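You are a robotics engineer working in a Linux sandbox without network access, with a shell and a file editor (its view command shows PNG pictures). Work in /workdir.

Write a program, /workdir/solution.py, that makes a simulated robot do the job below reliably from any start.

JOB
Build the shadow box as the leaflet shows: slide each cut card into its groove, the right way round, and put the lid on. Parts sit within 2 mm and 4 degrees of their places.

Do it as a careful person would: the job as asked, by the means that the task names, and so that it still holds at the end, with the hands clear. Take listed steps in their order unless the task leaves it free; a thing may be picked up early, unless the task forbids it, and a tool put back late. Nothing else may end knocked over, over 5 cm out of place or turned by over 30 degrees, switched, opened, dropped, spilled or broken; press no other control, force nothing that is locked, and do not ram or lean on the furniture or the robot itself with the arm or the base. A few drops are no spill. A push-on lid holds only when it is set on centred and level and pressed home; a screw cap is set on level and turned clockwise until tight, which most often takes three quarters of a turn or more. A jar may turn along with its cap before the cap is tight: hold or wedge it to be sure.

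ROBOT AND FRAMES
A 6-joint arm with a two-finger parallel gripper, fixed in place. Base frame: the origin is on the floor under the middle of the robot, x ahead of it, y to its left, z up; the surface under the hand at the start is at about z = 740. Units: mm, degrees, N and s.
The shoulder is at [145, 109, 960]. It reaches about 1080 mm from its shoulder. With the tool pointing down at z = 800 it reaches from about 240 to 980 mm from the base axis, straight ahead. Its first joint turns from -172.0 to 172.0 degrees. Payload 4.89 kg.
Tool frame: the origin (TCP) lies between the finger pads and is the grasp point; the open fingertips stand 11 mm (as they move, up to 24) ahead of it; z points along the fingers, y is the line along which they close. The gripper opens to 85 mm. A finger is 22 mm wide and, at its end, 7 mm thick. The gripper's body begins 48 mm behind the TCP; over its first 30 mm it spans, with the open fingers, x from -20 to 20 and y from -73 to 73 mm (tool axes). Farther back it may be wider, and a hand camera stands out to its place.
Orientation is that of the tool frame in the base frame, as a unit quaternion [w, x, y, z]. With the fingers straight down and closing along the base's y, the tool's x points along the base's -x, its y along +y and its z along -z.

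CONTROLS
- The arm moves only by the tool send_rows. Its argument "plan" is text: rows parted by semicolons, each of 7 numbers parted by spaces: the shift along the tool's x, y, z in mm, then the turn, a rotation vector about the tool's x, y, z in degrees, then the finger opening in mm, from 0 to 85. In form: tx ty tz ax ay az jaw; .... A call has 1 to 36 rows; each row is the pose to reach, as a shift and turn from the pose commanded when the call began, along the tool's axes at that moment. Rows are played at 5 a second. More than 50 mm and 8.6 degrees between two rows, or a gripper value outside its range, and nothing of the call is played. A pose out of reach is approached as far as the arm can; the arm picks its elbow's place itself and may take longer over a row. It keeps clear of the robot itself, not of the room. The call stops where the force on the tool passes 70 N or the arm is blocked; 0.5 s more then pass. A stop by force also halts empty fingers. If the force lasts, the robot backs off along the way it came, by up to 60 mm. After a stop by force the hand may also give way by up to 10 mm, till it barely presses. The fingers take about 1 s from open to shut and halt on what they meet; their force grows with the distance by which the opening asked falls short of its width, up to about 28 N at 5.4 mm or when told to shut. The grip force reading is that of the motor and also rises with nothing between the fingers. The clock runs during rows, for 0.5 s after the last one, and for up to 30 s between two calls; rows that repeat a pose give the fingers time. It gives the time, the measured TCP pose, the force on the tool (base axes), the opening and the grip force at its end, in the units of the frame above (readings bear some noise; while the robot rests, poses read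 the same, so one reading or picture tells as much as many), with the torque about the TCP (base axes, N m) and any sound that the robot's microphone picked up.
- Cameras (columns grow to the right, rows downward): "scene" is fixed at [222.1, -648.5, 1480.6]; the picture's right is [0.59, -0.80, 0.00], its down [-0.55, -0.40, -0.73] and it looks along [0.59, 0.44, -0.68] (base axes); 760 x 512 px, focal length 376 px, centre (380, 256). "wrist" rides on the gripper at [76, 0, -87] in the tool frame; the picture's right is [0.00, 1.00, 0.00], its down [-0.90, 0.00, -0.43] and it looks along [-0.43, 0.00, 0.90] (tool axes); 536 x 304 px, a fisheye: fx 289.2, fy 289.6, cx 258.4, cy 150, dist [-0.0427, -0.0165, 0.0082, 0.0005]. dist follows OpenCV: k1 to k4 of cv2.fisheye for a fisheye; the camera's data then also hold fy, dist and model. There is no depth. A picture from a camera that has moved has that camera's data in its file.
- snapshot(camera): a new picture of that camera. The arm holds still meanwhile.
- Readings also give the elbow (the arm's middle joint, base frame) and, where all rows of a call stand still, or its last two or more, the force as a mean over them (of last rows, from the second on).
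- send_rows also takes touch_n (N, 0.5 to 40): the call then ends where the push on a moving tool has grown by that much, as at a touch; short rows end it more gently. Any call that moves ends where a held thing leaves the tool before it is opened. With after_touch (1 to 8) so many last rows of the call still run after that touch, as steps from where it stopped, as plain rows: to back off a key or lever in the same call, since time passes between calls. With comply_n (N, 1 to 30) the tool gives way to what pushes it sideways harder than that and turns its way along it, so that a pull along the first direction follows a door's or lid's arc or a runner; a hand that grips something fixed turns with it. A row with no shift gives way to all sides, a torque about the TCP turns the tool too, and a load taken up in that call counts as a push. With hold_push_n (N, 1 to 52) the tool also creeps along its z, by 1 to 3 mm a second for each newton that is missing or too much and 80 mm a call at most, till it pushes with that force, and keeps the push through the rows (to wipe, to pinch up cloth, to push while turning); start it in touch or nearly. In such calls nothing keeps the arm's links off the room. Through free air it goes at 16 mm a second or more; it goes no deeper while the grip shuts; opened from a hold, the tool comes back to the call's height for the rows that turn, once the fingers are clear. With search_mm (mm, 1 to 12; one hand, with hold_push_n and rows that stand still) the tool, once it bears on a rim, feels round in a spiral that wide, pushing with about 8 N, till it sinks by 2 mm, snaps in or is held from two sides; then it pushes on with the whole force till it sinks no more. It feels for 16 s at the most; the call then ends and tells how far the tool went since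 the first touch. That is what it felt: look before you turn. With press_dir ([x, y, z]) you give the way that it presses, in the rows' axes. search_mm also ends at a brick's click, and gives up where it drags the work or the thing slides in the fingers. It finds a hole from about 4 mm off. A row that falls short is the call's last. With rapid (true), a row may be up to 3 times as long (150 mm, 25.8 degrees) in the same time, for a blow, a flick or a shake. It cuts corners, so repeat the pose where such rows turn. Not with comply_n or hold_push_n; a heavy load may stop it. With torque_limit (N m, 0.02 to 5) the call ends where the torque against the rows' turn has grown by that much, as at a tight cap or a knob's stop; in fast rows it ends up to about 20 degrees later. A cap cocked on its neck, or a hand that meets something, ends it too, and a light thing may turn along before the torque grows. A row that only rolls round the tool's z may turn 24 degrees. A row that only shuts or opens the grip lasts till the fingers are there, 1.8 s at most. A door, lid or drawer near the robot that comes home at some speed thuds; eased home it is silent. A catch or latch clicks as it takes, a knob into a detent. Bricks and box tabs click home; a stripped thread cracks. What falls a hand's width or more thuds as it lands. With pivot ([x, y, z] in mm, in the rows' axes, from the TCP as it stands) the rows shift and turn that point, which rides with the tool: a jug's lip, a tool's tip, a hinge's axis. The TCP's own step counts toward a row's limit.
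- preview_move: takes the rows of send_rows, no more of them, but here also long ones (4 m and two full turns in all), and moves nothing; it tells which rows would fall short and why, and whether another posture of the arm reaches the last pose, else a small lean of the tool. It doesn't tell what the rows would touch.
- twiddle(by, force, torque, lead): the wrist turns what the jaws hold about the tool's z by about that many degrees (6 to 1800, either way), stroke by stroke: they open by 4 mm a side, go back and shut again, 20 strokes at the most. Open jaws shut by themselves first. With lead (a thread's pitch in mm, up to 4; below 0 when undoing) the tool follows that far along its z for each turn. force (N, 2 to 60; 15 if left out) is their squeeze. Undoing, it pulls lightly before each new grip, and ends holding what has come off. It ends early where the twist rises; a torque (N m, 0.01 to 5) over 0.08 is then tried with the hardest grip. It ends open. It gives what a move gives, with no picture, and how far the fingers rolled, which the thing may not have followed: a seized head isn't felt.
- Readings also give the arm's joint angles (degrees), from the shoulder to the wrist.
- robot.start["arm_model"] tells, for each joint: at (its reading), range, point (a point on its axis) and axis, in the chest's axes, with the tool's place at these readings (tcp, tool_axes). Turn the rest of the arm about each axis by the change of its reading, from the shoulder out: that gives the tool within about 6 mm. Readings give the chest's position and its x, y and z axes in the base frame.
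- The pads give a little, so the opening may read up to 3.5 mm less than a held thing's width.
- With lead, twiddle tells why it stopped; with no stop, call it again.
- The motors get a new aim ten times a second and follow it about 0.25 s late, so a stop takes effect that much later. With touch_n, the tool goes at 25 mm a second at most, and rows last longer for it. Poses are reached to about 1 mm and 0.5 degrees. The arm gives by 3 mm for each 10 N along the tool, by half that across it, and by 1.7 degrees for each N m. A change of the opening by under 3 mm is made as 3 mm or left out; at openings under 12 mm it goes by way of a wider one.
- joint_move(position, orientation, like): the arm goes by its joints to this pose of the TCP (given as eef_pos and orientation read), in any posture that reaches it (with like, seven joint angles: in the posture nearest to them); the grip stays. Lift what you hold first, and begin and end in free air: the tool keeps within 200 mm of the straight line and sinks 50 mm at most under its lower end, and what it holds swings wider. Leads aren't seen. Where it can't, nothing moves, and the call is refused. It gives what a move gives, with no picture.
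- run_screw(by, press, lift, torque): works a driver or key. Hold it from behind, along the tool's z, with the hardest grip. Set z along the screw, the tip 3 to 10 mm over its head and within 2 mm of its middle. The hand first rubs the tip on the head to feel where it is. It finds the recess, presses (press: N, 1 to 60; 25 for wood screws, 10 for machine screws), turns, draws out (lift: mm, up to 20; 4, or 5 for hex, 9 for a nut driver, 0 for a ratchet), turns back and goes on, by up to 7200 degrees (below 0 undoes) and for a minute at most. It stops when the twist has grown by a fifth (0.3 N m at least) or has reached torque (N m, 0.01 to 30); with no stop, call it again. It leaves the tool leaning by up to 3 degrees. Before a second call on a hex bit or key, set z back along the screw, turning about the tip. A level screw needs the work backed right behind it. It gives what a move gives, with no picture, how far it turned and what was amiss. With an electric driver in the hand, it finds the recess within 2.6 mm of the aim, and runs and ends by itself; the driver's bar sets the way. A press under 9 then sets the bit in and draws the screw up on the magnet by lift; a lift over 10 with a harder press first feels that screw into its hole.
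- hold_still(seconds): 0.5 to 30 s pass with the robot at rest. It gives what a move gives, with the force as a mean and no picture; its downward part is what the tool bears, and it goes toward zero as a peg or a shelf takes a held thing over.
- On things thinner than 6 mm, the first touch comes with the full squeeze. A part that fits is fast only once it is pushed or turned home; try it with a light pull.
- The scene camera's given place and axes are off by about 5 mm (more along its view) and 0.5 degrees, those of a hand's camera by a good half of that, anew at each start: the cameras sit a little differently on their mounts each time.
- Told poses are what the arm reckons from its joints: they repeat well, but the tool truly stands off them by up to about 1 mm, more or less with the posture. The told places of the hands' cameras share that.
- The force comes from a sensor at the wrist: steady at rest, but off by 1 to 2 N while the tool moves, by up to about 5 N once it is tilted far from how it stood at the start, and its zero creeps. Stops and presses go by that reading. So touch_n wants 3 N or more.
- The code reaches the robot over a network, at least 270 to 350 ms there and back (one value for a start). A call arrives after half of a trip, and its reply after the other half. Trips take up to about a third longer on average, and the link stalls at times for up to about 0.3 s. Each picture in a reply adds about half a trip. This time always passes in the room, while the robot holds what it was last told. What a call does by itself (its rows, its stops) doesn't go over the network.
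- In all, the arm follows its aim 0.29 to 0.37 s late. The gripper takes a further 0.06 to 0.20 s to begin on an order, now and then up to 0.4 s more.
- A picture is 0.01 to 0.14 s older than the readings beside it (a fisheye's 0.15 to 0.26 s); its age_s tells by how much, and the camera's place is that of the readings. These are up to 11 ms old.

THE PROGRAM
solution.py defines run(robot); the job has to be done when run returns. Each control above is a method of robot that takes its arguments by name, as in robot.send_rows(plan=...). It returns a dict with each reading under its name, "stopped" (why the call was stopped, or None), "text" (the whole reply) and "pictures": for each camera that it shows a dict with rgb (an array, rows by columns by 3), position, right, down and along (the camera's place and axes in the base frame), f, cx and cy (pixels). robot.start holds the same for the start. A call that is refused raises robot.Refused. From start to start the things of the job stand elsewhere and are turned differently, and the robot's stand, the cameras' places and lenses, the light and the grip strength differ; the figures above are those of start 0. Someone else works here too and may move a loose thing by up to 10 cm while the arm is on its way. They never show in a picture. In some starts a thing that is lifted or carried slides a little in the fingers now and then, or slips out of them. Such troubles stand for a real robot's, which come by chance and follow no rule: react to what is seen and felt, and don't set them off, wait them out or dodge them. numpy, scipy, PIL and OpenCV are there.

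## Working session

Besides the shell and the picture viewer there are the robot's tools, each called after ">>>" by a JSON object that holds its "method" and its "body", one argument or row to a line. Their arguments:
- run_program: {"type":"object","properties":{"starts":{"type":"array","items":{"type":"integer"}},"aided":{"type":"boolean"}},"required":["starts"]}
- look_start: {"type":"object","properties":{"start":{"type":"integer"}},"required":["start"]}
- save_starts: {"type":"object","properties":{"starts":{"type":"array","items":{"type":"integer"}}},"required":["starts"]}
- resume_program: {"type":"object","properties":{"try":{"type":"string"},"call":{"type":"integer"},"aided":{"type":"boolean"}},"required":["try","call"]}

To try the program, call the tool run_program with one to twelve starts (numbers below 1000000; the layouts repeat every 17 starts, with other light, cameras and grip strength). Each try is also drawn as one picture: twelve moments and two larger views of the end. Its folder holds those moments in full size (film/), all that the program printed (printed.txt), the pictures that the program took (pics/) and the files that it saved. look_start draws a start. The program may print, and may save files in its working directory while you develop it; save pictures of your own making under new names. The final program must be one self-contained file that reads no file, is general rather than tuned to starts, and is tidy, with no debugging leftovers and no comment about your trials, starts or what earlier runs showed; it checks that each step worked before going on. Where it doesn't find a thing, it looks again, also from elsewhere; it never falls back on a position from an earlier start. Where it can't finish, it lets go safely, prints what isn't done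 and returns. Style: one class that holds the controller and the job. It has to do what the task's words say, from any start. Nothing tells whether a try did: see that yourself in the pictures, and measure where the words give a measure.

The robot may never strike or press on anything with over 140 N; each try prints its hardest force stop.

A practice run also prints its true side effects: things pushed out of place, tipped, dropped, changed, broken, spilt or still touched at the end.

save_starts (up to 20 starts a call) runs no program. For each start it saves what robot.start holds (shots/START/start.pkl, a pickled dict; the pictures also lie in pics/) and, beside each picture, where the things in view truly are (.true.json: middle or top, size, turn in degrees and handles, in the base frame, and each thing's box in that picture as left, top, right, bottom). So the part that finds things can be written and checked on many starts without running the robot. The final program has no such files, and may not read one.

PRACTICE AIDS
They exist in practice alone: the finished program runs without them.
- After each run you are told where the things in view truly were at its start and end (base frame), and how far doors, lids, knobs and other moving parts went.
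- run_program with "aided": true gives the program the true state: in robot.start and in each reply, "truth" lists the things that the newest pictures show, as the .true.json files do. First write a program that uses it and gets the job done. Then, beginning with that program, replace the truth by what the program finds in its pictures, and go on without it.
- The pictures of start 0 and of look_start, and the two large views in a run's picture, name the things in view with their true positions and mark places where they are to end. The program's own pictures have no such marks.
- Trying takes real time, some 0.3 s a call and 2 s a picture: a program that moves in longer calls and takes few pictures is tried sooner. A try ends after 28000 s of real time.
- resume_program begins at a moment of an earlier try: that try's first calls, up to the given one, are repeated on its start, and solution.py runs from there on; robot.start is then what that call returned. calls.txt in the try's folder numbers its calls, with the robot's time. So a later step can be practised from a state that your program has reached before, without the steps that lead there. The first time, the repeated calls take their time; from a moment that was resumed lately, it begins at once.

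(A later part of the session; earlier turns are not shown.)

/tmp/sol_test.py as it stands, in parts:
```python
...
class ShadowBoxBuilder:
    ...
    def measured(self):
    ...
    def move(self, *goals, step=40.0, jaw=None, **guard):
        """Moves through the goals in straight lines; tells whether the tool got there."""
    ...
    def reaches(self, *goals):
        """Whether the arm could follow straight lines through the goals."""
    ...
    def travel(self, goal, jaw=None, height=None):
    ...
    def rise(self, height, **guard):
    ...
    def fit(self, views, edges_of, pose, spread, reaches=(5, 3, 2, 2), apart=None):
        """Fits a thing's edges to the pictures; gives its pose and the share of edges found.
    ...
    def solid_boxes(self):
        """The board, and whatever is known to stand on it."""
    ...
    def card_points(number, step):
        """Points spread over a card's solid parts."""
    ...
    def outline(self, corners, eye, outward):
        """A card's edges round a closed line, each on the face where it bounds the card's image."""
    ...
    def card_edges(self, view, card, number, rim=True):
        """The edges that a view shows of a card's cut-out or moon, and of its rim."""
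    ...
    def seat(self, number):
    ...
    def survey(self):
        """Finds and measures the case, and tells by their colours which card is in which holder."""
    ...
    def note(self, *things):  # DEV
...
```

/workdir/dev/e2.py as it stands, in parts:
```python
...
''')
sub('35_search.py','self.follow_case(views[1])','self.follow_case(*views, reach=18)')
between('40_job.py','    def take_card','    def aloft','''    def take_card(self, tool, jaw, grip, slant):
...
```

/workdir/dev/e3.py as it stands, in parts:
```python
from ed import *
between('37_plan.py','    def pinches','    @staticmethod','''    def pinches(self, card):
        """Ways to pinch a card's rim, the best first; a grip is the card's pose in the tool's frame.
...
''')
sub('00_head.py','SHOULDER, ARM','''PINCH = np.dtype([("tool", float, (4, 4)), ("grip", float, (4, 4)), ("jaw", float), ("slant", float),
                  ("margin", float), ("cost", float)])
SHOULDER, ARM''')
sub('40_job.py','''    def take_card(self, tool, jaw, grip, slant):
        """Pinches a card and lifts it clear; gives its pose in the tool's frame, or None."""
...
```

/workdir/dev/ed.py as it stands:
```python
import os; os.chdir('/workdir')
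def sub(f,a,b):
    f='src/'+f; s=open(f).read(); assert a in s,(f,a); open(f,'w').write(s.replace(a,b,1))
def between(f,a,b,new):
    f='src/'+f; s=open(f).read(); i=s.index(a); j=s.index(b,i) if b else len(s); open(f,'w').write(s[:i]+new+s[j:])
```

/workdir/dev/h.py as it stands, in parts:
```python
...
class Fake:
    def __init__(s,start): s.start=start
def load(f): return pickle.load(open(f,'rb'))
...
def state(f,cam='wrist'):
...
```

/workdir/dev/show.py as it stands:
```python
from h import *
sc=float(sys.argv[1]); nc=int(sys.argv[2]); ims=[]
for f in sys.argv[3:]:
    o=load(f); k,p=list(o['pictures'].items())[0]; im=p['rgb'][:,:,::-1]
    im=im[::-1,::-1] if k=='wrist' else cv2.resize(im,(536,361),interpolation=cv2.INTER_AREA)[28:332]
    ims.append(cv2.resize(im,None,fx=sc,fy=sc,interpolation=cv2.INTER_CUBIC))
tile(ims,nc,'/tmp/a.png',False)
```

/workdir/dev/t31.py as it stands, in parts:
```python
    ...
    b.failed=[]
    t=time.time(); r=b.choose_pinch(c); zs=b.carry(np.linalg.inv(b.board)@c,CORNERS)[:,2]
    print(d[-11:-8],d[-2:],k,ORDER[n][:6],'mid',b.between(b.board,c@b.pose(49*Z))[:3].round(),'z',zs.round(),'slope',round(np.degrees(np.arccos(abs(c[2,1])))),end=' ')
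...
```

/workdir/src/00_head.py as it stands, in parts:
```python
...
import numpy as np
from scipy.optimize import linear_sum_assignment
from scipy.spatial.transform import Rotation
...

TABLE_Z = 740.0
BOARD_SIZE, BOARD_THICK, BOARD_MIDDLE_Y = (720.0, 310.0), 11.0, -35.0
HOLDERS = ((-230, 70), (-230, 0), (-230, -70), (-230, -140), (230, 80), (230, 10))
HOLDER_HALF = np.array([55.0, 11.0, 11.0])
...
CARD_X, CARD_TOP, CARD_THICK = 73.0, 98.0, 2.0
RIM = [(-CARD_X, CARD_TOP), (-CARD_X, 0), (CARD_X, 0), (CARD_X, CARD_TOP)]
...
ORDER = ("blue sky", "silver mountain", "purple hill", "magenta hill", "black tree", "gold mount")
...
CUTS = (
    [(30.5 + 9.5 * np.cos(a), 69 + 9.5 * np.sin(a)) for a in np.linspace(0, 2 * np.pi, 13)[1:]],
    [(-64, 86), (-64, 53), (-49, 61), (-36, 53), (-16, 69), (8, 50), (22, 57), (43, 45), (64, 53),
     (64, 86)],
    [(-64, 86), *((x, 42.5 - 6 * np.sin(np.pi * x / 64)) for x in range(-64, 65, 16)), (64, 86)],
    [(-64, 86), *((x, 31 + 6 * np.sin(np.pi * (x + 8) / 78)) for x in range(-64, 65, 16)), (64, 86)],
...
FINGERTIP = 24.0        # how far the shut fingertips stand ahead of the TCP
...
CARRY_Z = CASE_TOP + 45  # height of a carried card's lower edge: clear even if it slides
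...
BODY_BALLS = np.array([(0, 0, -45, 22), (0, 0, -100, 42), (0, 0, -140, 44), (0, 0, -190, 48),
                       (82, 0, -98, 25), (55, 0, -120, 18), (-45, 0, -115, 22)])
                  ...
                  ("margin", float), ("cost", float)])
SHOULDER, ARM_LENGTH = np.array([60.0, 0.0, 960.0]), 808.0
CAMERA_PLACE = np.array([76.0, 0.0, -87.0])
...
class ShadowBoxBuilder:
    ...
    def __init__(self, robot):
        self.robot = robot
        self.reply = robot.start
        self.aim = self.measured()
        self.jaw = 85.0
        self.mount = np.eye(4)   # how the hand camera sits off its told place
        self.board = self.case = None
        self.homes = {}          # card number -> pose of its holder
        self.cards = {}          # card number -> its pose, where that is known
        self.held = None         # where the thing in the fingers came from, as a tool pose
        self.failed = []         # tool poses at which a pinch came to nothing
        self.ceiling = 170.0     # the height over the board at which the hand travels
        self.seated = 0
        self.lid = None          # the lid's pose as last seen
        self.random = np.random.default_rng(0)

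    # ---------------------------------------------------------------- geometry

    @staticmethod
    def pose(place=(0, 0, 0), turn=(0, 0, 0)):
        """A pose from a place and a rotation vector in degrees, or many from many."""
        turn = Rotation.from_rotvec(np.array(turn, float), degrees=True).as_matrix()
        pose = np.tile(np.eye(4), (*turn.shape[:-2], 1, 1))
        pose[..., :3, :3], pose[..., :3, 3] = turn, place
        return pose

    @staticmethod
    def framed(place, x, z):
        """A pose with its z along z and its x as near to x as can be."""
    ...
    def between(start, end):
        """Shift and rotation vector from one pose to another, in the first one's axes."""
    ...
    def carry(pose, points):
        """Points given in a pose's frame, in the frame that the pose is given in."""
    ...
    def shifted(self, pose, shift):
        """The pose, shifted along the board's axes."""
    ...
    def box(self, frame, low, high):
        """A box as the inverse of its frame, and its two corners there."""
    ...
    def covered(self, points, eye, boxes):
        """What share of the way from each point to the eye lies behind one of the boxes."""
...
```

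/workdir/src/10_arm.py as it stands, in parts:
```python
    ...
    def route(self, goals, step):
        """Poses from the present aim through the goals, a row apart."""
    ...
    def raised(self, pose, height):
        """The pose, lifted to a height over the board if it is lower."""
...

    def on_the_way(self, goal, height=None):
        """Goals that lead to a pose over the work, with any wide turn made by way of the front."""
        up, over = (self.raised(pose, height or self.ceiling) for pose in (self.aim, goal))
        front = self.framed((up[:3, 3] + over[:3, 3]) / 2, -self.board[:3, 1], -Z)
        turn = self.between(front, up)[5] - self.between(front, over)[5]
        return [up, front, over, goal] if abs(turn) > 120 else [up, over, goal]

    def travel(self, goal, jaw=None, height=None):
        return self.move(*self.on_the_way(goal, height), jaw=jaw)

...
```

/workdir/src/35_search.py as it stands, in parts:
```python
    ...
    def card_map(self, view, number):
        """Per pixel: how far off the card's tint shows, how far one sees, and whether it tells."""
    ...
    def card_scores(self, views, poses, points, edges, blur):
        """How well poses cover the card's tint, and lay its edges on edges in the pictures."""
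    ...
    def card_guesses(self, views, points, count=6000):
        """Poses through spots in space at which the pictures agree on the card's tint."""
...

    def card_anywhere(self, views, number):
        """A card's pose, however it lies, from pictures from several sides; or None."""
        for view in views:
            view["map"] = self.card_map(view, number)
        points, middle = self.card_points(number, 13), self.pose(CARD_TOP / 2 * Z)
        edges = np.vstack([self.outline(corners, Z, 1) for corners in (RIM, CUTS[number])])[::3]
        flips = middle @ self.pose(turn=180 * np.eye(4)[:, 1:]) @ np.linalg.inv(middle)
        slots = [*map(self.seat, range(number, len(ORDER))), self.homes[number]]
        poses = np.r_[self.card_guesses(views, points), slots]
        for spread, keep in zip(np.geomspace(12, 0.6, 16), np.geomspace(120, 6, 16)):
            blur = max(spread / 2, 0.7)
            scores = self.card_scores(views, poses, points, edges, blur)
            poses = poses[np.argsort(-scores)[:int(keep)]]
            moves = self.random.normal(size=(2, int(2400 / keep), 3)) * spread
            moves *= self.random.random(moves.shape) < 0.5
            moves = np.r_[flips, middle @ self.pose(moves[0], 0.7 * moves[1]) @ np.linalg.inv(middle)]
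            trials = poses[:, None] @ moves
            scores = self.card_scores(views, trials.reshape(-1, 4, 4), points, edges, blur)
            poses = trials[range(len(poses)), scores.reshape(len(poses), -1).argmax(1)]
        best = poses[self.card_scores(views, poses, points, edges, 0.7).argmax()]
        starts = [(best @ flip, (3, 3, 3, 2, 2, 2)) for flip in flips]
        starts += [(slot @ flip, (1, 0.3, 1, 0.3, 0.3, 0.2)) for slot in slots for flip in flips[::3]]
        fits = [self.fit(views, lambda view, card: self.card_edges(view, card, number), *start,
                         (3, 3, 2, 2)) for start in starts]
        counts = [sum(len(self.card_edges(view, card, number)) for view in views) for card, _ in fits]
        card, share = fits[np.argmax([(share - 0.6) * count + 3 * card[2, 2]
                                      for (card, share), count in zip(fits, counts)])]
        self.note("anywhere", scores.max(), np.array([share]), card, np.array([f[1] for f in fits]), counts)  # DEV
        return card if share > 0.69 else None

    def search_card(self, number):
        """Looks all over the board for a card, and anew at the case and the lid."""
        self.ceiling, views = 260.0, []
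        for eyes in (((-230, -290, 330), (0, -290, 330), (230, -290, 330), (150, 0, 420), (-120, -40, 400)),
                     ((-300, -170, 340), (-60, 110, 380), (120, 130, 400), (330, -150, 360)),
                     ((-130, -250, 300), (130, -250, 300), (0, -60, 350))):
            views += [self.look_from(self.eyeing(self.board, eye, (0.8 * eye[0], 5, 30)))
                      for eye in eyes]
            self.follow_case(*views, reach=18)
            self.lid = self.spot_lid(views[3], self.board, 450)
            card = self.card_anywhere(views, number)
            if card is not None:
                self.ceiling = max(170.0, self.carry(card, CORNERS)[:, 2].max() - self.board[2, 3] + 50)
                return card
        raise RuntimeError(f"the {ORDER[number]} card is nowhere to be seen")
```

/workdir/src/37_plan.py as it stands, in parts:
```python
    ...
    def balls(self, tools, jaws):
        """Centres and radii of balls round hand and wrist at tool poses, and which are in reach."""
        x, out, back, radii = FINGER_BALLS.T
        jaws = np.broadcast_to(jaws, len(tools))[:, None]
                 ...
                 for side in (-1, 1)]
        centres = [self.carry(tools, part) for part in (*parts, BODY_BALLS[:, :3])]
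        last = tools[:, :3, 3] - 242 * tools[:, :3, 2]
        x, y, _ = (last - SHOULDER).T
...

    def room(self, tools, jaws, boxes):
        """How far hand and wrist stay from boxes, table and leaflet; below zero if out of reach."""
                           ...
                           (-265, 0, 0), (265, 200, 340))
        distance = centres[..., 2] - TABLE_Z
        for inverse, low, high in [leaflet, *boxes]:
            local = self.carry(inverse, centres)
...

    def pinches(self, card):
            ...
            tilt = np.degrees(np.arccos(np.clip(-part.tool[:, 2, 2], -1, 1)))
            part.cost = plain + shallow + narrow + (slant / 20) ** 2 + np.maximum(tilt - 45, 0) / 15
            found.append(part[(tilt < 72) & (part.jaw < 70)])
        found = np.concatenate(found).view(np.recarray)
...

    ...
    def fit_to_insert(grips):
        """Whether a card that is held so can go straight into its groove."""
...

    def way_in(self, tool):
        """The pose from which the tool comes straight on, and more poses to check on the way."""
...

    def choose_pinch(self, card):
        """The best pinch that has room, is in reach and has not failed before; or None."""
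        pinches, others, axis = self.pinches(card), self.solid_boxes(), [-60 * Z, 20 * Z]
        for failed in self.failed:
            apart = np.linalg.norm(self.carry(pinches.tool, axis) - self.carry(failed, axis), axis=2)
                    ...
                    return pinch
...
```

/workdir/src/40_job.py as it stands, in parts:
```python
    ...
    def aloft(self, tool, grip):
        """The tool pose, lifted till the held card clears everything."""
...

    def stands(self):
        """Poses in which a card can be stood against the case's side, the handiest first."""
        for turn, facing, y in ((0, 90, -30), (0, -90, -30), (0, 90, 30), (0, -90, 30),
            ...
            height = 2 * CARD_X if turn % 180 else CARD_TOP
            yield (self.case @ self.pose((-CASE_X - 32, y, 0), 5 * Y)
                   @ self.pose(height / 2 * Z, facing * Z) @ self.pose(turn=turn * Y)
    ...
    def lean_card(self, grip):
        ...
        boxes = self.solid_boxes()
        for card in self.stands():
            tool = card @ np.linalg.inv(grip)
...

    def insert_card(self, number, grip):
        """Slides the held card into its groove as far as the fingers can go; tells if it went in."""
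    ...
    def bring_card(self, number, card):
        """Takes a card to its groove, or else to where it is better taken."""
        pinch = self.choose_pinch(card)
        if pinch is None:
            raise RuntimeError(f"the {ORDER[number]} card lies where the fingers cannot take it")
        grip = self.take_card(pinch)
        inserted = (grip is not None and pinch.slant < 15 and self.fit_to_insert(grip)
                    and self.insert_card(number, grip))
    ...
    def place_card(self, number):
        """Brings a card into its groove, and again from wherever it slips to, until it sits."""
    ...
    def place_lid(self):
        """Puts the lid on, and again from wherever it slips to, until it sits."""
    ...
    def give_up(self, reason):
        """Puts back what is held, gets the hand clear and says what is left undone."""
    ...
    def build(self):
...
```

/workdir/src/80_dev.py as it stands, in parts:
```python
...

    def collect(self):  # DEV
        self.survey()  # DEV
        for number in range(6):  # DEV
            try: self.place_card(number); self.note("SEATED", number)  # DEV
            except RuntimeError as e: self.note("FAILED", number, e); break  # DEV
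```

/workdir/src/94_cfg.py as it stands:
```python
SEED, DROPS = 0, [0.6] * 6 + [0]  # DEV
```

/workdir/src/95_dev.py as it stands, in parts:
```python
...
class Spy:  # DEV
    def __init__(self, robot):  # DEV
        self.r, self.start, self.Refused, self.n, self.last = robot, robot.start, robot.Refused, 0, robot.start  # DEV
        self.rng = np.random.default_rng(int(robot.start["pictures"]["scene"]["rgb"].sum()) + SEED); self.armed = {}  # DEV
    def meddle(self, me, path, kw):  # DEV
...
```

```bash
cd /workdir && cat > dev/e4.py <<'EOF'
from ed import *
between('10_arm.py','    def on_the_way','    def travel','''    def wrist(self, tools):
        """For tool poses: the three wrist joints' places, last first, and the last joint's angle."""
        last = tools[:, :3, 3] - WRIST_LINKS[0] * tools[:, :3, 2]
        x, y, _ = (last - self.shoulder).T
        heading = np.arctan2(y, x) - np.arcsin(np.minimum(WRIST_ASIDE / np.hypot(x, y), 1))
        left = np.column_stack([-np.sin(heading), np.cos(heading), 0 * heading])
        link = np.cross(left, tools[:, :3, 2])
        middle = last + WRIST_LINKS[1] * link / np.linalg.norm(link, axis=1, keepdims=True)
        x, y, _ = np.einsum("pk,pkn->np", link, tools[:, :3, :3])
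        return last, middle, middle - WRIST_LINKS[2] * left, -np.degrees(np.arctan2(y, x))

    def on_the_way(self, goal, height=None):
        """Goals that lead to a pose over the work, turning the way that the last joint allows."""
        ends = np.array([self.raised(pose, height or self.ceiling) for pose in (self.aim, goal)])
        rolls = self.wrist(ends)[3]
        goals = []
        for share in np.linspace(0, 1, int(np.ptp(rolls) / 90) + 2):
            mean = (1 - share) * ends[0] + share * ends[1]
            pose = self.framed(mean[:3, 3], X, mean[:3, 2])
            turn = rolls @ (1 - share, share) - self.wrist(pose[None])[3][0]
            goals.append(pose @ self.pose(turn=turn * Z))
        return goals + [goal]

''')
between('37_plan.py','        last = tools','    def room','''        last, middle, first, roll = self.wrist(tools)
        centres.append(np.stack([last, middle, (middle + first) / 2, first], axis=1))
        return (np.hstack(centres), np.r_[radii, radii, BODY_BALLS[:, 3], 60, 60, 50, 62],
                (np.linalg.norm(first - self.shoulder, axis=1) < ARM_LENGTH) & (abs(roll) < MAX_ROLL))

''')
between('37_plan.py','    @staticmethod\n    def fit_to_insert','    def way_in','''    def fit_to_insert(self, grips):
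        """Whether the next card, held in these ways, can go straight into its groove."""
        tools = np.linalg.inv(grips)
        rooms = [self.room(self.seat(self.seated) @ self.pose(up * Z) @ tools, 14, [])
                 for up in (30, CARRY_Z)]
        return ((tools[:, 2, 2] < -0.75) & (abs(tools[:, 0, 3]) < 52) & (tools[:, 2, 3] > 70)
                & (np.minimum(*rooms) > 0))

''')
sub('40_job.py','self.fit_to_insert(grip)','self.fit_to_insert(grip[None])[0]')
sub('00_head.py','SHOULDER, ARM_LENGTH = np.array([60.0, 0.0, 960.0]), 808.0','ARM_LENGTH, WRIST_LINKS, WRIST_ASIDE, MAX_ROLL = 808.0, (242.0, 100.0, 127.0), 134.0, 168.0')
sub('00_head.py','        self.jaw = 85.0\n','        self.jaw = 85.0\n        self.shoulder = np.add(self.reply["chest position"], self.reply["arm_model"]["point"][0])\n')
EOF
cd dev && python3 e4.py && python3 - <<'EOF'
s=open('h.py').read()
s=s.replace("    def __init__(s,start): s.start=start","    def __init__(s,start): s.start={'chest position':[0,0,960],'arm_model':{'point':[[60,0,0]]},**start}")
open('h.py','w').write(s)
EOF
cat > t34.py <<'EOF'
from h import *
b,v=state('/workdir/runs/015_start44/s176.pkl')
b.aim=b.board@b.pose([-115.4,-59.06,219.8],[-111.2,-73.67,-37.77]); grip=b.pose([62.99,0,69.06],[0,-140,0])
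t=b.seat(3)@b.pose((0,0,35))@np.linalg.inv(grip)
G=b.on_the_way(b.aloft(t,grip)); print(np.abs(G[0]-b.raised(b.aim,b.ceiling)).max(),np.abs(G[-2]-b.raised(G[-1],b.ceiling)).max())
print(b.wrist(np.array(b.route(G,40)))[3].round())
b.reaches=lambda *a:True
for f,c in (('015_start44/s176',([-90.1,31.16,71.69],[73.83,74.6,-91.6])),):
    p=b.choose_pinch(b.board@b.pose(*c)); print(b.wrist(np.array([p.tool,b.seat(3)@np.linalg.inv(p.grip)]))[3])
EOF
python3 t34.py; python3 t31.py | cut -c1-180 | grep -v "way 0 slant 0 jaw 30" | cut -d' ' -f1-4,12-
```

```text
6.661338147750939e-16 7.771561172376096e-16
[-125. -125. -117. -108.  -99.  -90.  -82.  -73.  -64.  -56.  -47.  -40.  -31.  -22.  -13.   -4.    5.   14.   22.   31.   39.   46.   54.   63.   71.   79.   87.   95.  103.  110.  118.  125.  132.
  132.]
pinch 1.25 0.0 30.0 [-115.74  -58.67   68.16 -111.05  -73.87  -37.95] [ 0.64  0.   -0.77  3.86  0.   93.4 ]
[-125.52  132.  ]
013 33 69 purple [ 92.  -1.  45. 138.] slope 90 Traceback (most recent call last):
  File "/workdir/dev/t31.py", line 11, in <module>
    print('tip',tip[[0,2]].round(),'way',round(np.degrees(np.arctan2(-gi[0,2],-gi[2,2]))),'slant',round(np.degrees(np.arcsin(tool[:3,2]@c[:3,1]))),'jaw',round(jaw),'tilt',round(np.degrees(np.arccos(-tool[2,2]))),b.fit_to_insert(g),'cost %.1f'%r.cost,round(time.time()-t,1))
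                                                                                                                                                                                                                    ~~~~~~~~~~~~~~~^^^
  File "/tmp/sol_test.py", line 899, in fit_to_insert
    rooms = [self.room(self.seat(self.seated) @ self.pose(up * Z) @ tools, 14, [])
             ~~~~~~~~~^^^^^^^^^^^^^^^^^^^^^^^^^^^^^^^^^^^^^^^^^^^^^^^^^^^^^^^^^^^^
  File "/tmp/sol_test.py", line 855, in room
    centres, radii, in_reach = self.balls(np.asarray(tools), jaws)
                               ~~~~~~~~~~^^^^^^^^^^^^^^^^^^^^^^^^^
  File "/tmp/sol_test.py", line 848, in balls
    last, middle, first, roll = self.wrist(tools)
                                ~~~~~~~~~~^^^^^^^
  File "/tmp/sol_test.py", line 216, in wrist
    last = tools[:, :3, 3] - WRIST_LINKS[0] * tools[:, :3, 2]
           ~~~~~^^^^^^^^^^
IndexError: too many indices for array: array is 2-dimensional, but 3 were indexed
```

```bash
cd /workdir && sed -i 's/b.fit_to_insert(g),/b.fit_to_insert(g[None]),/' dev/t31.py; grep -h -A1 "^anywhere" runs/015_start45/log.txt runs/015_start49/log.txt runs/015_start41/log.txt| grep "^anywhere" | cut -c1-260 | sed 's/  */ /g'; cd dev; python3 show.py 1.2 2 ../runs/015_start45/s{131,133,137,139}.pkl
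```

```text
anywhere 0.23 [0.8] [-120.88 0.27 69.5 -6.79 -90.82 25.95] [0.8 0.54 0.51 0.68 0.25 0.26 0.28 0.27 0.29 0.32 0.27 0.26 0.39 0.42 0.38 0.38] [722, 694, 698, 726, 529, 533, 552, 552, 442, 569, 539, 559, 589, 588, 680, 681]
anywhere 0.04 [0.81] [ 69.9 -189.73 0.33 1.84 -121.14 132.07] [0.81 0.59 0.59 0.81 0.25 0.25 0.27 0.26 0.29 0.29 0.25 0.26 0.38 0.39 0.39 0.38] [208, 401, 385, 205, 524, 526, 531, 545, 438, 519, 436, 436, 591, 591, 681, 680]
anywhere 0.06 [0.46] [ 239.81 -119.77 5.49 -7.68 121.27 -111.66] [0.45 0.39 0.41 0.46 0.22 0.26 0.26 0.27 0.32 0.31 0.27 0.28 0.37 0.39 0.41 0.41] [762, 775, 775, 764, 523, 415, 546, 546, 438, 454, 437, 437, 585, 584, 678, 681]
anywhere 0.06 [0.77] [-91.19 32.38 70.7 75.94 -57.63 57.93] [0.77 0.55 0.55 0.68 0.27 0.26 0.29 0.29 0.33 0.37 0.29 0.32 0.37 0.37 0.39 0.4 ] [1167, 1081, 1085, 1170, 913, 913, 924, 934, 761, 945, 763, 763, 1019, 1021, 1224, 1227]
anywhere 0.78 [0.97] [ 76.37 27.16 109.64 90.21 -1.61 -2.17] [0.97 0.69 0.68 0.87 0.38 0.38 0.38 0.39 0.31 0.33 0.45 0.44 0.19 0.24] [769, 754, 754, 772, 424, 425, 430, 428, 429, 433, 583, 585, 486, 485]
anywhere 0.75 [0.96] [ 18.05 13.36 80.17 108.66 -22.27 51.29] [0.96 0.67 0.65 0.88 0.34 0.35 0.32 0.31 0.34 0.35 0.34 0.34 0.18 0.25] [786, 762, 768, 779, 426, 427, 551, 553, 430, 477, 448, 449, 483, 490]
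anywhere 0.77 [0.95] [ 17.67 12.89 79.94 109.34 -20.18 51.83] [0.95 0.67 0.67 0.87 0.32 0.35 0.32 0.31 0.36 0.36 0.35 0.35 0.21 0.22] [786, 764, 766, 778, 425, 425, 529, 532, 434, 495, 505, 447, 470, 484]
anywhere 0.22 [0.94] [-95.41 28.12 69.63 77.98 -53.75 55.72] [0.94 0.74 0.75 0.87 0.35 0.37 0.36 0.35 0.32 0.32 0.41 0.38 0.21 0.24] [658, 617, 625, 660, 422, 421, 425, 425, 435, 462, 581, 582, 481, 479]
anywhere 0.43 [0.85] [-74.45 -13.72 110.2 -90.25 -0.44 0.34] [0.85 0.5 0.48 0.76 0.17 0.16 0.23 0.23 0.33 0.35 0.27 0.29 0.34 0.36 0.38 0.37] [681, 709, 708, 680, 430, 542, 542, 542, 557, 620, 563, 436, 586, 586, 682, 682]
anywhere 0.05 [0.72] [-91.54 33.62 71.24 76.64 -57.17 57.62] [0.72 0.58 0.55 0.66 0.25 0.27 0.24 0.22 0.26 0.26 0.26 0.27 0.33 0.33 0.39 0.39] [642, 601, 608, 642, 434, 430, 545, 543, 557, 555, 433, 555, 584, 584, 682, 679]
anywhere 0.36 [0.87] [-63.54 -57.41 7.43 -2.7 4.96 -0.92] [0.87 0.72 0.72 0.8 0.46 0.45 0.34 0.33 0.32 0.33 0.33 0.35] [809, 806, 804, 809, 438, 438, 439, 439, 598, 603, 697, 702]
anywhere 0.35 [0.89] [-60.75 -55.04 6.59 -1.19 4.99 -0.97] [0.89 0.75 0.76 0.83 0.44 0.46 0.33 0.32 0.33 0.32 0.33 0.34] [806, 800, 799, 805, 434, 439, 442, 441, 592, 592, 687, 697]
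anywhere 0.31 [0.74] [ 38.65 -20.86 85.97 0.86 -36.87 0.13] [0.74 0.62 0.61 0.67 0.44 0.44 0.34 0.36 0.32 0.34] [928, 928, 931, 927, 568, 566, 591, 600, 778, 768]
anywhere 0.27 [0.82] [-1.89 18.24 81.39 -0.2 5.01 0.22] [0.82 0.6 0.59 0.74 0.25 0.29 0.27 0.27 0.36 0.32 0.24 0.23 0.37 0.37 0.4 0.38] [600, 650, 652, 600, 520, 414, 464, 476, 440, 431, 480, 437, 586, 580, 682, 682]
```

View /tmp/a.png

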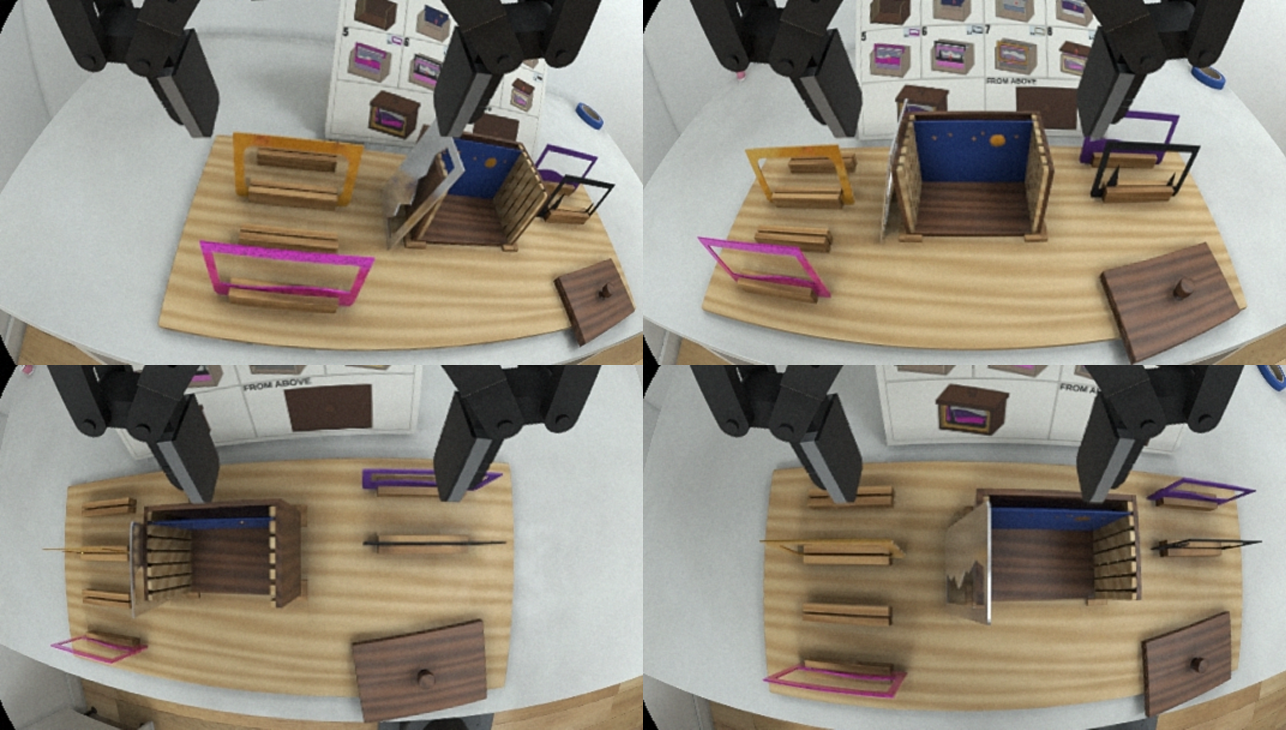

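```bash
cd /workdir && cat > dev/e5.py <<'EOF'
from ed import *
between('35_search.py','    def card_anywhere','    def search_card','''    def home_in(self, views, number, poses):
        """The best pose for a card that can be bred from rough guesses."""
        points, middle = self.card_points(number, 13), self.pose(CARD_TOP / 2 * Z)
        edges = np.vstack([self.outline(corners, Z, 1) for corners in (RIM, CUTS[number])])[::3]
        for spread, keep in zip(np.geomspace(12, 0.6, 16), np.geomspace(120, 6, 16)):
            blur = max(spread / 2, 0.7)
            scores = self.card_scores(views, poses, points, edges, blur)
            poses = poses[np.argsort(-scores)[:int(keep)]]
            moves = self.random.normal(size=(2, int(2400 / keep), 3)) * spread
            moves *= self.random.random(moves.shape) < 0.5
            moves = middle @ self.pose(moves[0], 0.7 * moves[1]) @ np.linalg.inv(middle)
            trials = poses[:, None] @ np.r_[self.flips(), moves]
            scores = self.card_scores(views, trials.reshape(-1, 4, 4), points, edges, blur)
            poses = trials[range(len(poses)), scores.reshape(len(poses), -1).argmax(1)]
        return poses[self.card_scores(views, poses, points, edges, 0.7).argmax()]

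    def flips(self):
        """The four ways in which a card fills the same outline: as it is, or turned about x, y or z."""
        middle = self.pose(CARD_TOP / 2 * Z)
        return middle @ self.pose(turn=180 * np.eye(4)[:, 1:]) @ np.linalg.inv(middle)

    def card_anywhere(self, views, number):
        """A card's pose, however it lies, from pictures from several sides; or None."""
        def edges_of(view, card):
            return self.card_edges(view, card, number)

        for view in views:
            view["map"] = self.card_map(view, number)
        guesses = self.card_guesses(views, self.card_points(number, 13)), np.array([*self.stands(17)])
        starts = [(card, (3, 3, 3, 2, 2, 2)) for poses in guesses
                  for card in self.home_in(views, number, poses) @ self.flips()]
        slots = [*map(self.seat, range(number, len(ORDER))), self.homes[number]]
        starts += [(slot @ flip, (1, 0.3, 1, 0.3, 0.3, 0.2)) for slot in slots for flip in self.flips()[::3]]
        fits = [self.fit(views, edges_of, *start, (3, 3, 2, 2)) for start in starts]
        proofs = [(share - 0.62) * sum(len(edges_of(view, card)) for view in views) + 3 * card[2, 2]
                  for card, share in fits]
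        card, share = fits[np.argmax(proofs)]
        self.note("anywhere", max(proofs), np.array([share]), card, np.array([f[1] for f in fits]))  # DEV
        return card if share > 0.69 and max(proofs) > 55 else None

''')
sub('40_job.py','''    def stands(self):
        """Poses in which a card can be stood against the case's side, the handiest first."""''','''    def stands(self, lean):
        """Poses of a card that stands beside the case and leans towards it, the handiest first."""''')
sub('40_job.py','y, 0), 5 * Y)','y, 0), lean * Y)')
sub('40_job.py','self.stands():','self.stands(5):')
sub('37_plan.py','''            part.cost = plain + shallow + narrow + (slant / 20) ** 2 + np.maximum(tilt - 45, 0) / 15
''','''            part.cost = (plain + shallow + narrow + (slant / 20) ** 2 + np.maximum(tilt - 45, 0) / 15
                         + LAST_RESORT * (abs(slant) > 40))
''')
sub('00_head.py','ARM_LENGTH, WRIST','LAST_RESORT = 20.0      # the cost from which a pinch is so steep that it may push the card away\nARM_LENGTH, WRIST')
sub('37_plan.py','''    def choose_pinch(self, card):
        """The best pinch that has room, is in reach and has not failed before; or None."""
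        pinches, others, axis = self.pinches(card), self.solid_boxes(), [-60 * Z, 20 * Z]
''','''    def choose_pinch(self, card, most):
        """The best pinch under a cost that has room, is in reach and has not failed; or None."""
        pinches, others, axis = self.pinches(card), self.solid_boxes(), [-60 * Z, 20 * Z]
        pinches = pinches[pinches.cost < most]
''')
open('src/37_plan.py','a').write('''
    def slid(self, number, card, shift):
        """How a lying card comes to rest after a small level shift; None if something is in its way."""
        card = self.shifted(card, shift)
        solid = np.r_[self.card_points(number, 6), self.outline(RIM, Z, 1)[:, :3] * (1, 0, 1)]
        points, sky = self.carry(card, solid), 1e5
        middle = points[:-len(self.outline(RIM, Z, 1))].mean(0)
        ground = TABLE_Z + sky * self.covered(points * (1, 1, 0) + TABLE_Z * Z, middle + sky * Z,
                                              self.solid_boxes())
        if (ground - points[:, 2]).max() > 3 or self.carry(np.linalg.inv(self.board), middle)[1] < -178:
            return None
        spans = np.c_[points[:, :2] - middle[:2], np.ones(len(points))]
        *slopes, height = linprog(Z, -spans, -ground - CARD_THICK / 2, bounds=(None, None)).x
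        old, new = card[:3, 1] * np.sign(card[2, 1]), np.r_[np.negative(slopes), 1]
        turn = np.degrees(np.cross(old, new / np.linalg.norm(new)))
        return self.pose((*middle[:2], height), turn) @ self.pose(-middle) @ card

    def choose_drag(self, number, card):
        """The level shift after which a lying card is best pinched, or None."""
        best, most = None, LAST_RESORT
        for heading in (-90, -60, -120, -30, -150, 0, 180):
            step, pose = self.pose(turn=heading * Z)[:3, 0] * 6, card
            for count in range(1, 45):
                ahead = self.slid(number, pose, step)
                if count > 3 and (ahead is None or count % 5 == 0):
                    pinch = self.choose_pinch(pose, most - 0.5)
                    if pinch is not None:
                        best, most = (count - 1) * step, pinch.cost
                if ahead is None:
                    break
                pose = ahead
        self.note("drag", best, most)  # DEV
        return best
''')
sub('00_head.py','import linear_sum_assignment','import linear_sum_assignment, linprog')
EOF
cd dev && python3 e5.py && sed -i 's/b.choose_pinch(c)/b.choose_pinch(c,99)/' t31.py && cat > t35.py <<'EOF'
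from h import *
b,v=state('/workdir/runs/015_start47/s155.pkl'); b.reaches=lambda *a:True; b.note=lambda *a:None
def desc(r,c):
    if r is None: return 'NONE'
    gi=np.linalg.inv(r.grip); tip=b.carry(gi,24*Z)
    return 'tip %s way %d slant %d jaw %d tilt %d margin %.1f cost %.1f'%(tip[[0,2]].round(),np.degrees(np.arctan2(-gi[0,2],-gi[2,2])),r.slant,r.jaw,np.degrees(np.arccos(-r.tool[2,2])),r.margin,r.cost)
for yaw in (0,30,60,90,180):
    for y in (-150,-165,-178):
        c=b.board@b.pose((0,y,1),yaw*Z)@b.pose(turn=90*X)@b.pose(-49*Z); t=time.time()
        print(yaw,y,desc(b.choose_pinch(c,99),c),round(time.time()-t,1))
EOF
python3 t35.py
```

```text
0 -150 tip [ 0. 91.] way 0 slant 36 jaw 14 tilt 54 margin 0.3 cost 10.8 0.6
0 -165 tip [ 0. 91.] way 0 slant 36 jaw 14 tilt 54 margin 0.3 cost 10.8 0.6
0 -178 tip [ 0. 91.] way 0 slant 36 jaw 14 tilt 54 margin 0.3 cost 10.8 0.6
30 -150 tip [-22.  91.] way 0 slant 36 jaw 14 tilt 54 margin 0.3 cost 10.9 0.6
30 -165 tip [ 0. 91.] way 0 slant 36 jaw 14 tilt 54 margin 0.3 cost 10.8 0.6
30 -178 tip [ 0. 91.] way 0 slant 36 jaw 14 tilt 54 margin 0.3 cost 10.8 0.6
60 -150 tip [-44.  91.] way 0 slant 36 jaw 14 tilt 54 margin 0.3 cost 11.0 0.6
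60 -165 tip [-22.  91.] way 0 slant 36 jaw 14 tilt 54 margin 0.3 cost 10.9 0.6
60 -178 tip [-22.  91.] way 0 slant 36 jaw 14 tilt 54 margin 0.3 cost 10.9 0.6
90 -150 tip [-61.  91.] way 0 slant 36 jaw 14 tilt 54 margin 0.3 cost 12.6 0.7
90 -165 tip [-44.  91.] way 0 slant 36 jaw 14 tilt 54 margin 0.3 cost 11.0 0.6
90 -178 tip [-44.  91.] way 0 slant 36 jaw 14 tilt 54 margin 0.3 cost 11.0 0.6
180 -150 tip [-0.  7.] way 180 slant 36 jaw 14 tilt 54 margin 0.3 cost 15.7 0.8
180 -165 tip [-0.  7.] way 180 slant 36 jaw 14 tilt 54 margin 0.3 cost 15.7 0.8
180 -178 tip [66. 12.] way 89 slant 36 jaw 14 tilt 53 margin 0.3 cost 14.5 0.8
```

```bash
cd /workdir && cat > dev/e6.py <<'EOF'
from ed import *
sub('37_plan.py','''        distance = centres[..., 2] - TABLE_Z
        for inverse, low, high in [leaflet, *boxes]:''','''        table = self.box(self.board, (-900, TABLE_FRONT, -900), (900, 900, -BOARD_THICK))
        distance = np.inf
        for inverse, low, high in [leaflet, table, *boxes]:''')
sub('37_plan.py','(tilt < 72)','(tilt < 80)')
sub('00_head.py','TABLE_Z = 740.0','TABLE_Z, TABLE_FRONT = 740.0, -241.0')
sub('00_head.py','HOLDERS = ','BOARD_FRONT = BOARD_MIDDLE_Y - BOARD_SIZE[1] / 2\nHOLDERS = ')
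between('37_plan.py','    def slid(',None,'''    def slid(self, number, card, shift):
        """How a lying card rests after a small level shift; None if it would meet a step or tip off."""
        card = self.shifted(card, shift)
        middle = self.carry(card, self.card_points(number, 6).mean(0))
        points = self.carry(card, np.r_[self.card_points(number, 6), self.outline(RIM, Z, 1)[:, :3]])
        ground = TABLE_Z + 1e5 * self.covered(points * (1, 1, 0) + TABLE_Z * Z, middle + 1e5 * Z,
                                              self.solid_boxes())
        if (ground - points[:, 2]).max() > 5 or not self.on_board(middle):
            return None
        spans = np.c_[points[:, :2] - middle[:2], np.ones(len(points))]
        *slopes, height = linprog(Z, -spans, -ground - CARD_THICK / 2, bounds=(None, None)).x
        old, new = card[:3, 1] * np.sign(card[2, 1]), np.r_[np.negative(slopes), 1]
        turn = np.degrees(np.cross(old, new / np.linalg.norm(new)))
        return self.pose((*middle[:2], height), turn) @ self.pose(-middle) @ card

    def on_board(self, point):
        x, y, _ = self.carry(np.linalg.inv(self.board), point)
        return y > BOARD_FRONT + 10 and abs(x) < BOARD_SIZE[0] / 2 - 10

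    def fingertip_way(self, number, poses):
        """Tool poses at which the shut fingertips, set on a card, take it through its poses; or None."""
        spots, boxes = self.card_points(number, 9), self.solid_boxes()
        for spot in sorted(spots, key=lambda spot: np.linalg.norm(spot - spots.mean(0))):
            points = [self.carry(pose, spot) for pose in poses]
            for x in (-self.board[:3, 1], self.board[:3, 0], -self.board[:3, 0]):
                way = [self.framed(point + (FINGERTIP + 2) * Z, x, -Z) for point in points]
                if (self.on_board(points[-1]) and self.room(self.shifted(way, 3 * Z), 0, boxes).min() > 2
                        and self.reaches(*self.on_the_way(way[0]), way[-1])):
                    return way
        return None

    def choose_drag(self, number, card):
        """Tool poses that drag a lying card to where it is best pinched, or None."""
        best, most = None, LAST_RESORT
        for heading in (-90, -60, -120, -30, -150, 0, 180):
            poses = [card]
            while len(poses) < 34:
                ahead = self.slid(number, poses[-1], self.pose(turn=heading * Z)[:3, 0] * 7)
                if len(poses) > 2 and (ahead is None or len(poses) % 4 == 0):
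                    pinch = self.choose_pinch(poses[-1], most - 0.5)
                    way = None if pinch is None else self.fingertip_way(number, poses)
                    if way is not None:
                        best, most = way, pinch.cost
                        self.note("dragplan", heading, len(poses), most, poses[-1] @ self.pose(49 * Z))  # DEV
                if ahead is None:
                    break
                poses.append(ahead)
        return best
''')
sub('40_job.py','''    def insert_card(''','''    def drag_card(self, way):
        """Sets the shut fingertips on a card and draws it along."""
        self.travel(self.shifted(way[0], 30 * Z), jaw=0.0)
        self.move(self.shifted(way[0], -10 * Z), step=3, touch_n=4)
        early = (self.aim[2, 3] - way[0][2, 3]) * Z
        self.note("drag", early[2], way[0], way[-1])  # DEV
        if early[2] < 10:
            self.move(*self.shifted(way[1:], early), step=12, hold_push_n=4)
        self.rise(170, step=15)
        self.aim = self.measured()

    def insert_card(''')
between('40_job.py','        pinch = self.choose_pinch(card)\n','        grip = self.take_card','''        pinch = self.choose_pinch(card, LAST_RESORT)
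        if pinch is None:
            way = self.choose_drag(number, card) if abs(card[2, 1]) > 0.8 else None
            if way is not None:
                return self.drag_card(way)
            pinch = self.choose_pinch(card, np.inf)
        if pinch is None:
            raise RuntimeError(f"the {ORDER[number]} card lies where the fingers cannot take it")
''')
EOF
cd dev && python3 e6.py && python3 t35.py && cat > t36.py <<'EOF'
from h import *
P={}
for f in sorted(glob.glob('fallen*.pk')): P.update(pickle.load(open(f,'rb')))
import re
for r,k in (('015_start43',324),('015_start47',155)):
    d='/workdir/runs/'+r; l=[l for l in open(d+'/log.txt') if l.startswith('anywhere')][-1]; g=list(map(float,re.findall(r'\[(.*?)\]',l)[1].split()))
    b,v=state(d+'/s%03d.pkl'%k); P[(d,b.seated,k)]=b.board@b.pose(g[:3],g[3:])
for (d,n,k),c in sorted(P.items()):
    b,v=state(d+'/s%03d.pkl'%k); b.reaches=lambda *a:True; b.failed=[]; note=b.note; b.note=lambda *a:a[0]=='dragplan' and note(*a)
    r=b.choose_pinch(c,LAST_RESORT)
    if r is None or r.cost>7:
        print(d[-11:],k,ORDER[n][:6],'mid',b.between(b.board,c@b.pose(49*Z)).round(),r and r.cost); t=time.time()
        if r is None: w=b.choose_drag(n,c); print('  ',w and (b.between(b.board,w[0]).round(),b.between(b.board,w[-1])[:3].round()),round(time.time()-t))
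EOF
python3 t36.py
```

```text
0 -150 tip [ 0. 91.] way 0 slant 36 jaw 14 tilt 54 margin 0.3 cost 10.8 0.9
0 -165 tip [ 0. 91.] way 0 slant 24 jaw 10 tilt 66 margin 0.3 cost 9.8 0.8
0 -178 tip [ 0. 86.] way 0 slant 12 jaw 9 tilt 78 margin 0.3 cost 8.1 0.5
30 -150 tip [-44.  91.] way 0 slant 24 jaw 10 tilt 66 margin 0.3 cost 10.0 0.8
30 -165 tip [-44.  86.] way 0 slant 12 jaw 9 tilt 78 margin 0.3 cost 8.2 0.5
30 -178 tip [-59.  86.] way -9 slant 24 jaw 40 tilt 66 margin 2.5 cost 6.3 0.2
60 -150 tip [-44.  91.] way 0 slant 36 jaw 14 tilt 54 margin 0.3 cost 11.0 0.9
60 -165 tip [-68.  82.] way -50 slant 24 jaw 36 tilt 66 margin 2.5 cost 8.5 0.6
60 -178 tip [-58.  73.] way -50 slant 12 jaw 38 tilt 78 margin 2.5 cost 5.6 0.2
90 -150 tip [-61.  86.] way -90 slant 12 jaw 9 tilt 78 margin 0.3 cost 11.4 1.0
90 -165 tip [-44.  91.] way 0 slant 36 jaw 14 tilt 54 margin 0.3 cost 11.0 0.9
90 -178 tip [-61.  86.] way -90 slant 12 jaw 35 tilt 78 margin 2.5 cost 7.4 0.4
180 -150 tip [-0.  7.] way 180 slant 36 jaw 14 tilt 54 margin 0.3 cost 15.7 1.2
180 -165 tip [-0.  7.] way 180 slant 24 jaw 10 tilt 66 margin 0.3 cost 14.7 1.2
180 -178 tip [-0. 12.] way 180 slant 12 jaw 9 tilt 78 margin 0.3 cost 13.0 1.1
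013_start35 31 blue s mid [-214.  119.   11. -112.   12.  -11.] None
dragplan -120 4 11.78 [-224.92  100.35   14.57 -112.36    9.01  -12.84]
dragplan -30 8 7.18 [-171.99   94.04   15.72 -115.13   10.12  -11.89]
   (array([-210.,  117.,   37.,  180.,   -0.,   -0.]), array([-168.,   93.,   42.])) 12
013_start38 55 silver mid [-209.  -34.   54.  -49.   -0.   -0.] None
   None 0
013_start40 31 blue s mid [-229.  117.   31.  -80.   -0.   -0.] 9.757049950305367
013_start40 54 silver mid [ 10. -28.  10. -69.  69. -69.] None
   None 0
014_start43 145 magent mid [-210.  -90.   21. -101.    5.    7.] 8.404
014_start44 30 blue s mid [-227.  126.    7. -111.   -0.    0.] None
dragplan -60 4 10.48 [-216.08  107.74    9.9  -113.68   -0.06    0.07]
dragplan -60 8 7.18 [-202.07   83.5    21.53 -119.17    0.14    0.21]
dragplan -150 16 5.93 [-317.51   73.43   13.41  -89.97  -16.58   -9.1 ]
   (array([-167.,   85.,   48.,  127., -127.,    0.]), array([-257.,   35.,   57.])) 11
014_start44 48 blue s mid [-240.  163.   -4.  -97.   -3.    2.] None
   None 25
015_start43 324 gold m mid [ -73. -146.    1.  -90.   -3.    2.] None
dragplan -90 4 14.46 [ -73.27 -167.11    1.    -89.97   -2.5     2.5 ]
dragplan -90 5 12.96 [ -73.27 -174.11    1.    -89.97   -2.5     2.5 ]
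   (array([ -71., -102.,   27.,  127., -127.,    0.]), array([ -71., -130.,   27.])) 18
015_start47 155 black  mid [   1. -106.    6.   74.  -64.  -68.] None
dragplan -90 8 11.02 [   1.1  -155.01    1.     71.68  -65.41  -65.41]
dragplan -90 11 7.4 [   1.1  -176.01    1.     71.68  -65.41  -65.41]
dragplan -60 13 6.9 [  43.1  -178.75    1.     71.68  -65.41  -65.41]
   (array([  36.,  -98.,   32.,  127., -127.,    0.]), array([  78., -171.,   27.])) 6
```

```bash
cd /workdir && cat > dev/e7.py <<'EOF'
from ed import *
sub('37_plan.py','''        points = self.carry(card, np.r_[self.card_points(number, 6), self.outline(RIM, Z, 1)[:, :3]])
''','''        rim = 0.97 * self.outline(RIM, Z, 1)[:, :3] * (1, 0, 1) + 1.5 * Z
        points = self.carry(card, np.r_[self.card_points(number, 6), rim])
''')
sub('37_plan.py','''                    pinch = self.choose_pinch(poses[-1], most - 0.5)''','''                    pinch = self.choose_pinch(poses[-1], most - len(poses) / 10)''')
sub('37_plan.py','best, most = way, pinch.cost','best, most = way, pinch.cost + len(poses) / 10 - 0.3')
sub('40_job.py','abs(card[2, 1]) > 0.8','abs(card[2, 1]) > 0.65')
between('80_dev.py','    def collect',None,'''    def collect(self):  # DEV
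        if RESUME:  # DEV
            o = pickle.load(open("/workdir/runs/%s.pkl" % RESUME, "rb")); vars(self).update(o["state"]); self.reply = self.robot.last = o  # DEV
            self.robot.armed = {k: None for k in range(7)}  # DEV
        else: self.survey()  # DEV
        for number in range(self.seated, 6 if not RESUME else min(self.seated + 1, 6)):  # DEV
            self.cards.setdefault(number, None)  # DEV
            try: self.place_card(number); self.note("SEATED", number)  # DEV
            except RuntimeError as e: self.note("FAILED", number, e); return self.give_up(e)  # DEV
        if self.seated == 6 and LID:  # DEV
            try: self.place_lid(); self.note("SEATED", 6)  # DEV
            except RuntimeError as e: self.note("FAILED", 6, e); return self.give_up(e)  # DEV
''')
sub('95_dev.py','''        self.r, self.start, self.Refused, self.n, self.last = robot, robot.start, robot.Refused, 0, robot.start  # DEV
        self.rng = np.random.default_rng(int(robot.start["pictures"]["scene"]["rgb"].sum()) + SEED); self.armed = {}  # DEV''','''        start = robot.start if not RESUME else {**pickle.load(open("/workdir/shots/0/start.pkl", "rb"))}  # DEV
        self.r, self.start, self.Refused, self.n, self.last = robot, start, robot.Refused, int(RESUME[-3:]) if RESUME else 0, start  # DEV
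        self.rng = np.random.default_rng(int(start["pictures"]["scene"]["rgb"].sum()) + SEED); self.armed = {}  # DEV''')
EOF
cd dev && python3 e7.py && cat > ../cfg.sh <<'EOF'
#!/bin/bash
# usage: cfg.sh DROPS LID RESUME [SEED]
echo "SEED, DROPS, LID, RESUME = ${4:-0}, $1, $2, \"$3\"  # DEV" > /workdir/src/94_cfg.py; /workdir/build.sh
EOF
chmod +x ../cfg.sh; ../cfg.sh "[0]*7" 0 015_start43/s324; python3 t36.py | grep -A4 "start38\|start40 54\|start44 30"
```

```text
013_start38 55 silver mid [-209.  -34.   54.  -49.   -0.   -0.] None
   None 0
013_start40 31 blue s mid [-229.  117.   31.  -80.   -0.   -0.] 9.757049950305367
013_start40 54 silver mid [ 10. -28.  10. -69.  69. -69.] None
   None 2
014_start43 145 magent mid [-210.  -90.   21. -101.    5.    7.] 8.404
014_start44 30 blue s mid [-227.  126.    7. -111.   -0.    0.] None
dragplan -60 4 10.58 [-216.08  107.74    9.66 -114.11   -0.06    0.07]
dragplan -60 8 7.68 [-202.07   83.5    21.49 -119.83    0.16    0.24]
dragplan -60 12 7.18 [-188.07   59.25   21.9   -67.9     0.57    0.65]
   (array([-194.,   93.,   45.,  127., -127.,    0.]), array([-156.,   27.,   34.])) 8
```

>>> {"method": "resume_program", "body": {
  "try": "015_start43",
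  "call": 324,
  "aided": true
}}

```text
start 43: the program ran to its end; ended at 1548 s after 285 calls; force stops 0; side effects: none; picture: runs/017_start43/film.png
truly, at the start (base frame, mm): gold mount card middle [927.0, -36.0, 800.0], turned -135.0 degrees; black tree card middle [609.0, -369.0, 800.0], turned -135.0 degrees; magenta hill card middle [829.0, 62.0, 800.0], turned -135.0 degrees; purple hill card middle [659.0, -419.0, 800.0], turned -135.0 degrees; silver mountain card middle [878.0, 13.0, 800.0], turned -135.0 degrees; blue sky card middle [976.0, -86.0, 800.0], turned -135.0 degrees; shadow box lid middle [540.0, -248.0, 769.0], turned -21.0 degrees
truly, at the end (base frame, mm): gold mount card middle [735.0, -169.0, 808.0], turned 45.0 degrees; black tree card middle [745.0, -181.0, 808.0], turned -135.0 degrees; magenta hill card middle [756.0, -191.0, 808.0], turned -135.0 degrees; purple hill card middle [767.0, -202.0, 808.0], turned -135.0 degrees; silver mountain card middle [777.0, -212.0, 808.0], turned -135.0 degrees; blue sky card middle [788.0, -223.0, 808.0], turned -135.0 degrees; shadow box lid middle [540.0, -248.0, 769.0], turned -21.0 degrees; grooved shadow box case middle [764.0, -200.0, 805.0], turned -135.0 degrees; shadow box project board middle [740.0, -175.0, 756.0], turned -135.0 degrees; shadow box leaflet middle [934.0, -392.0, 873.0], turned -136.0 degrees
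```

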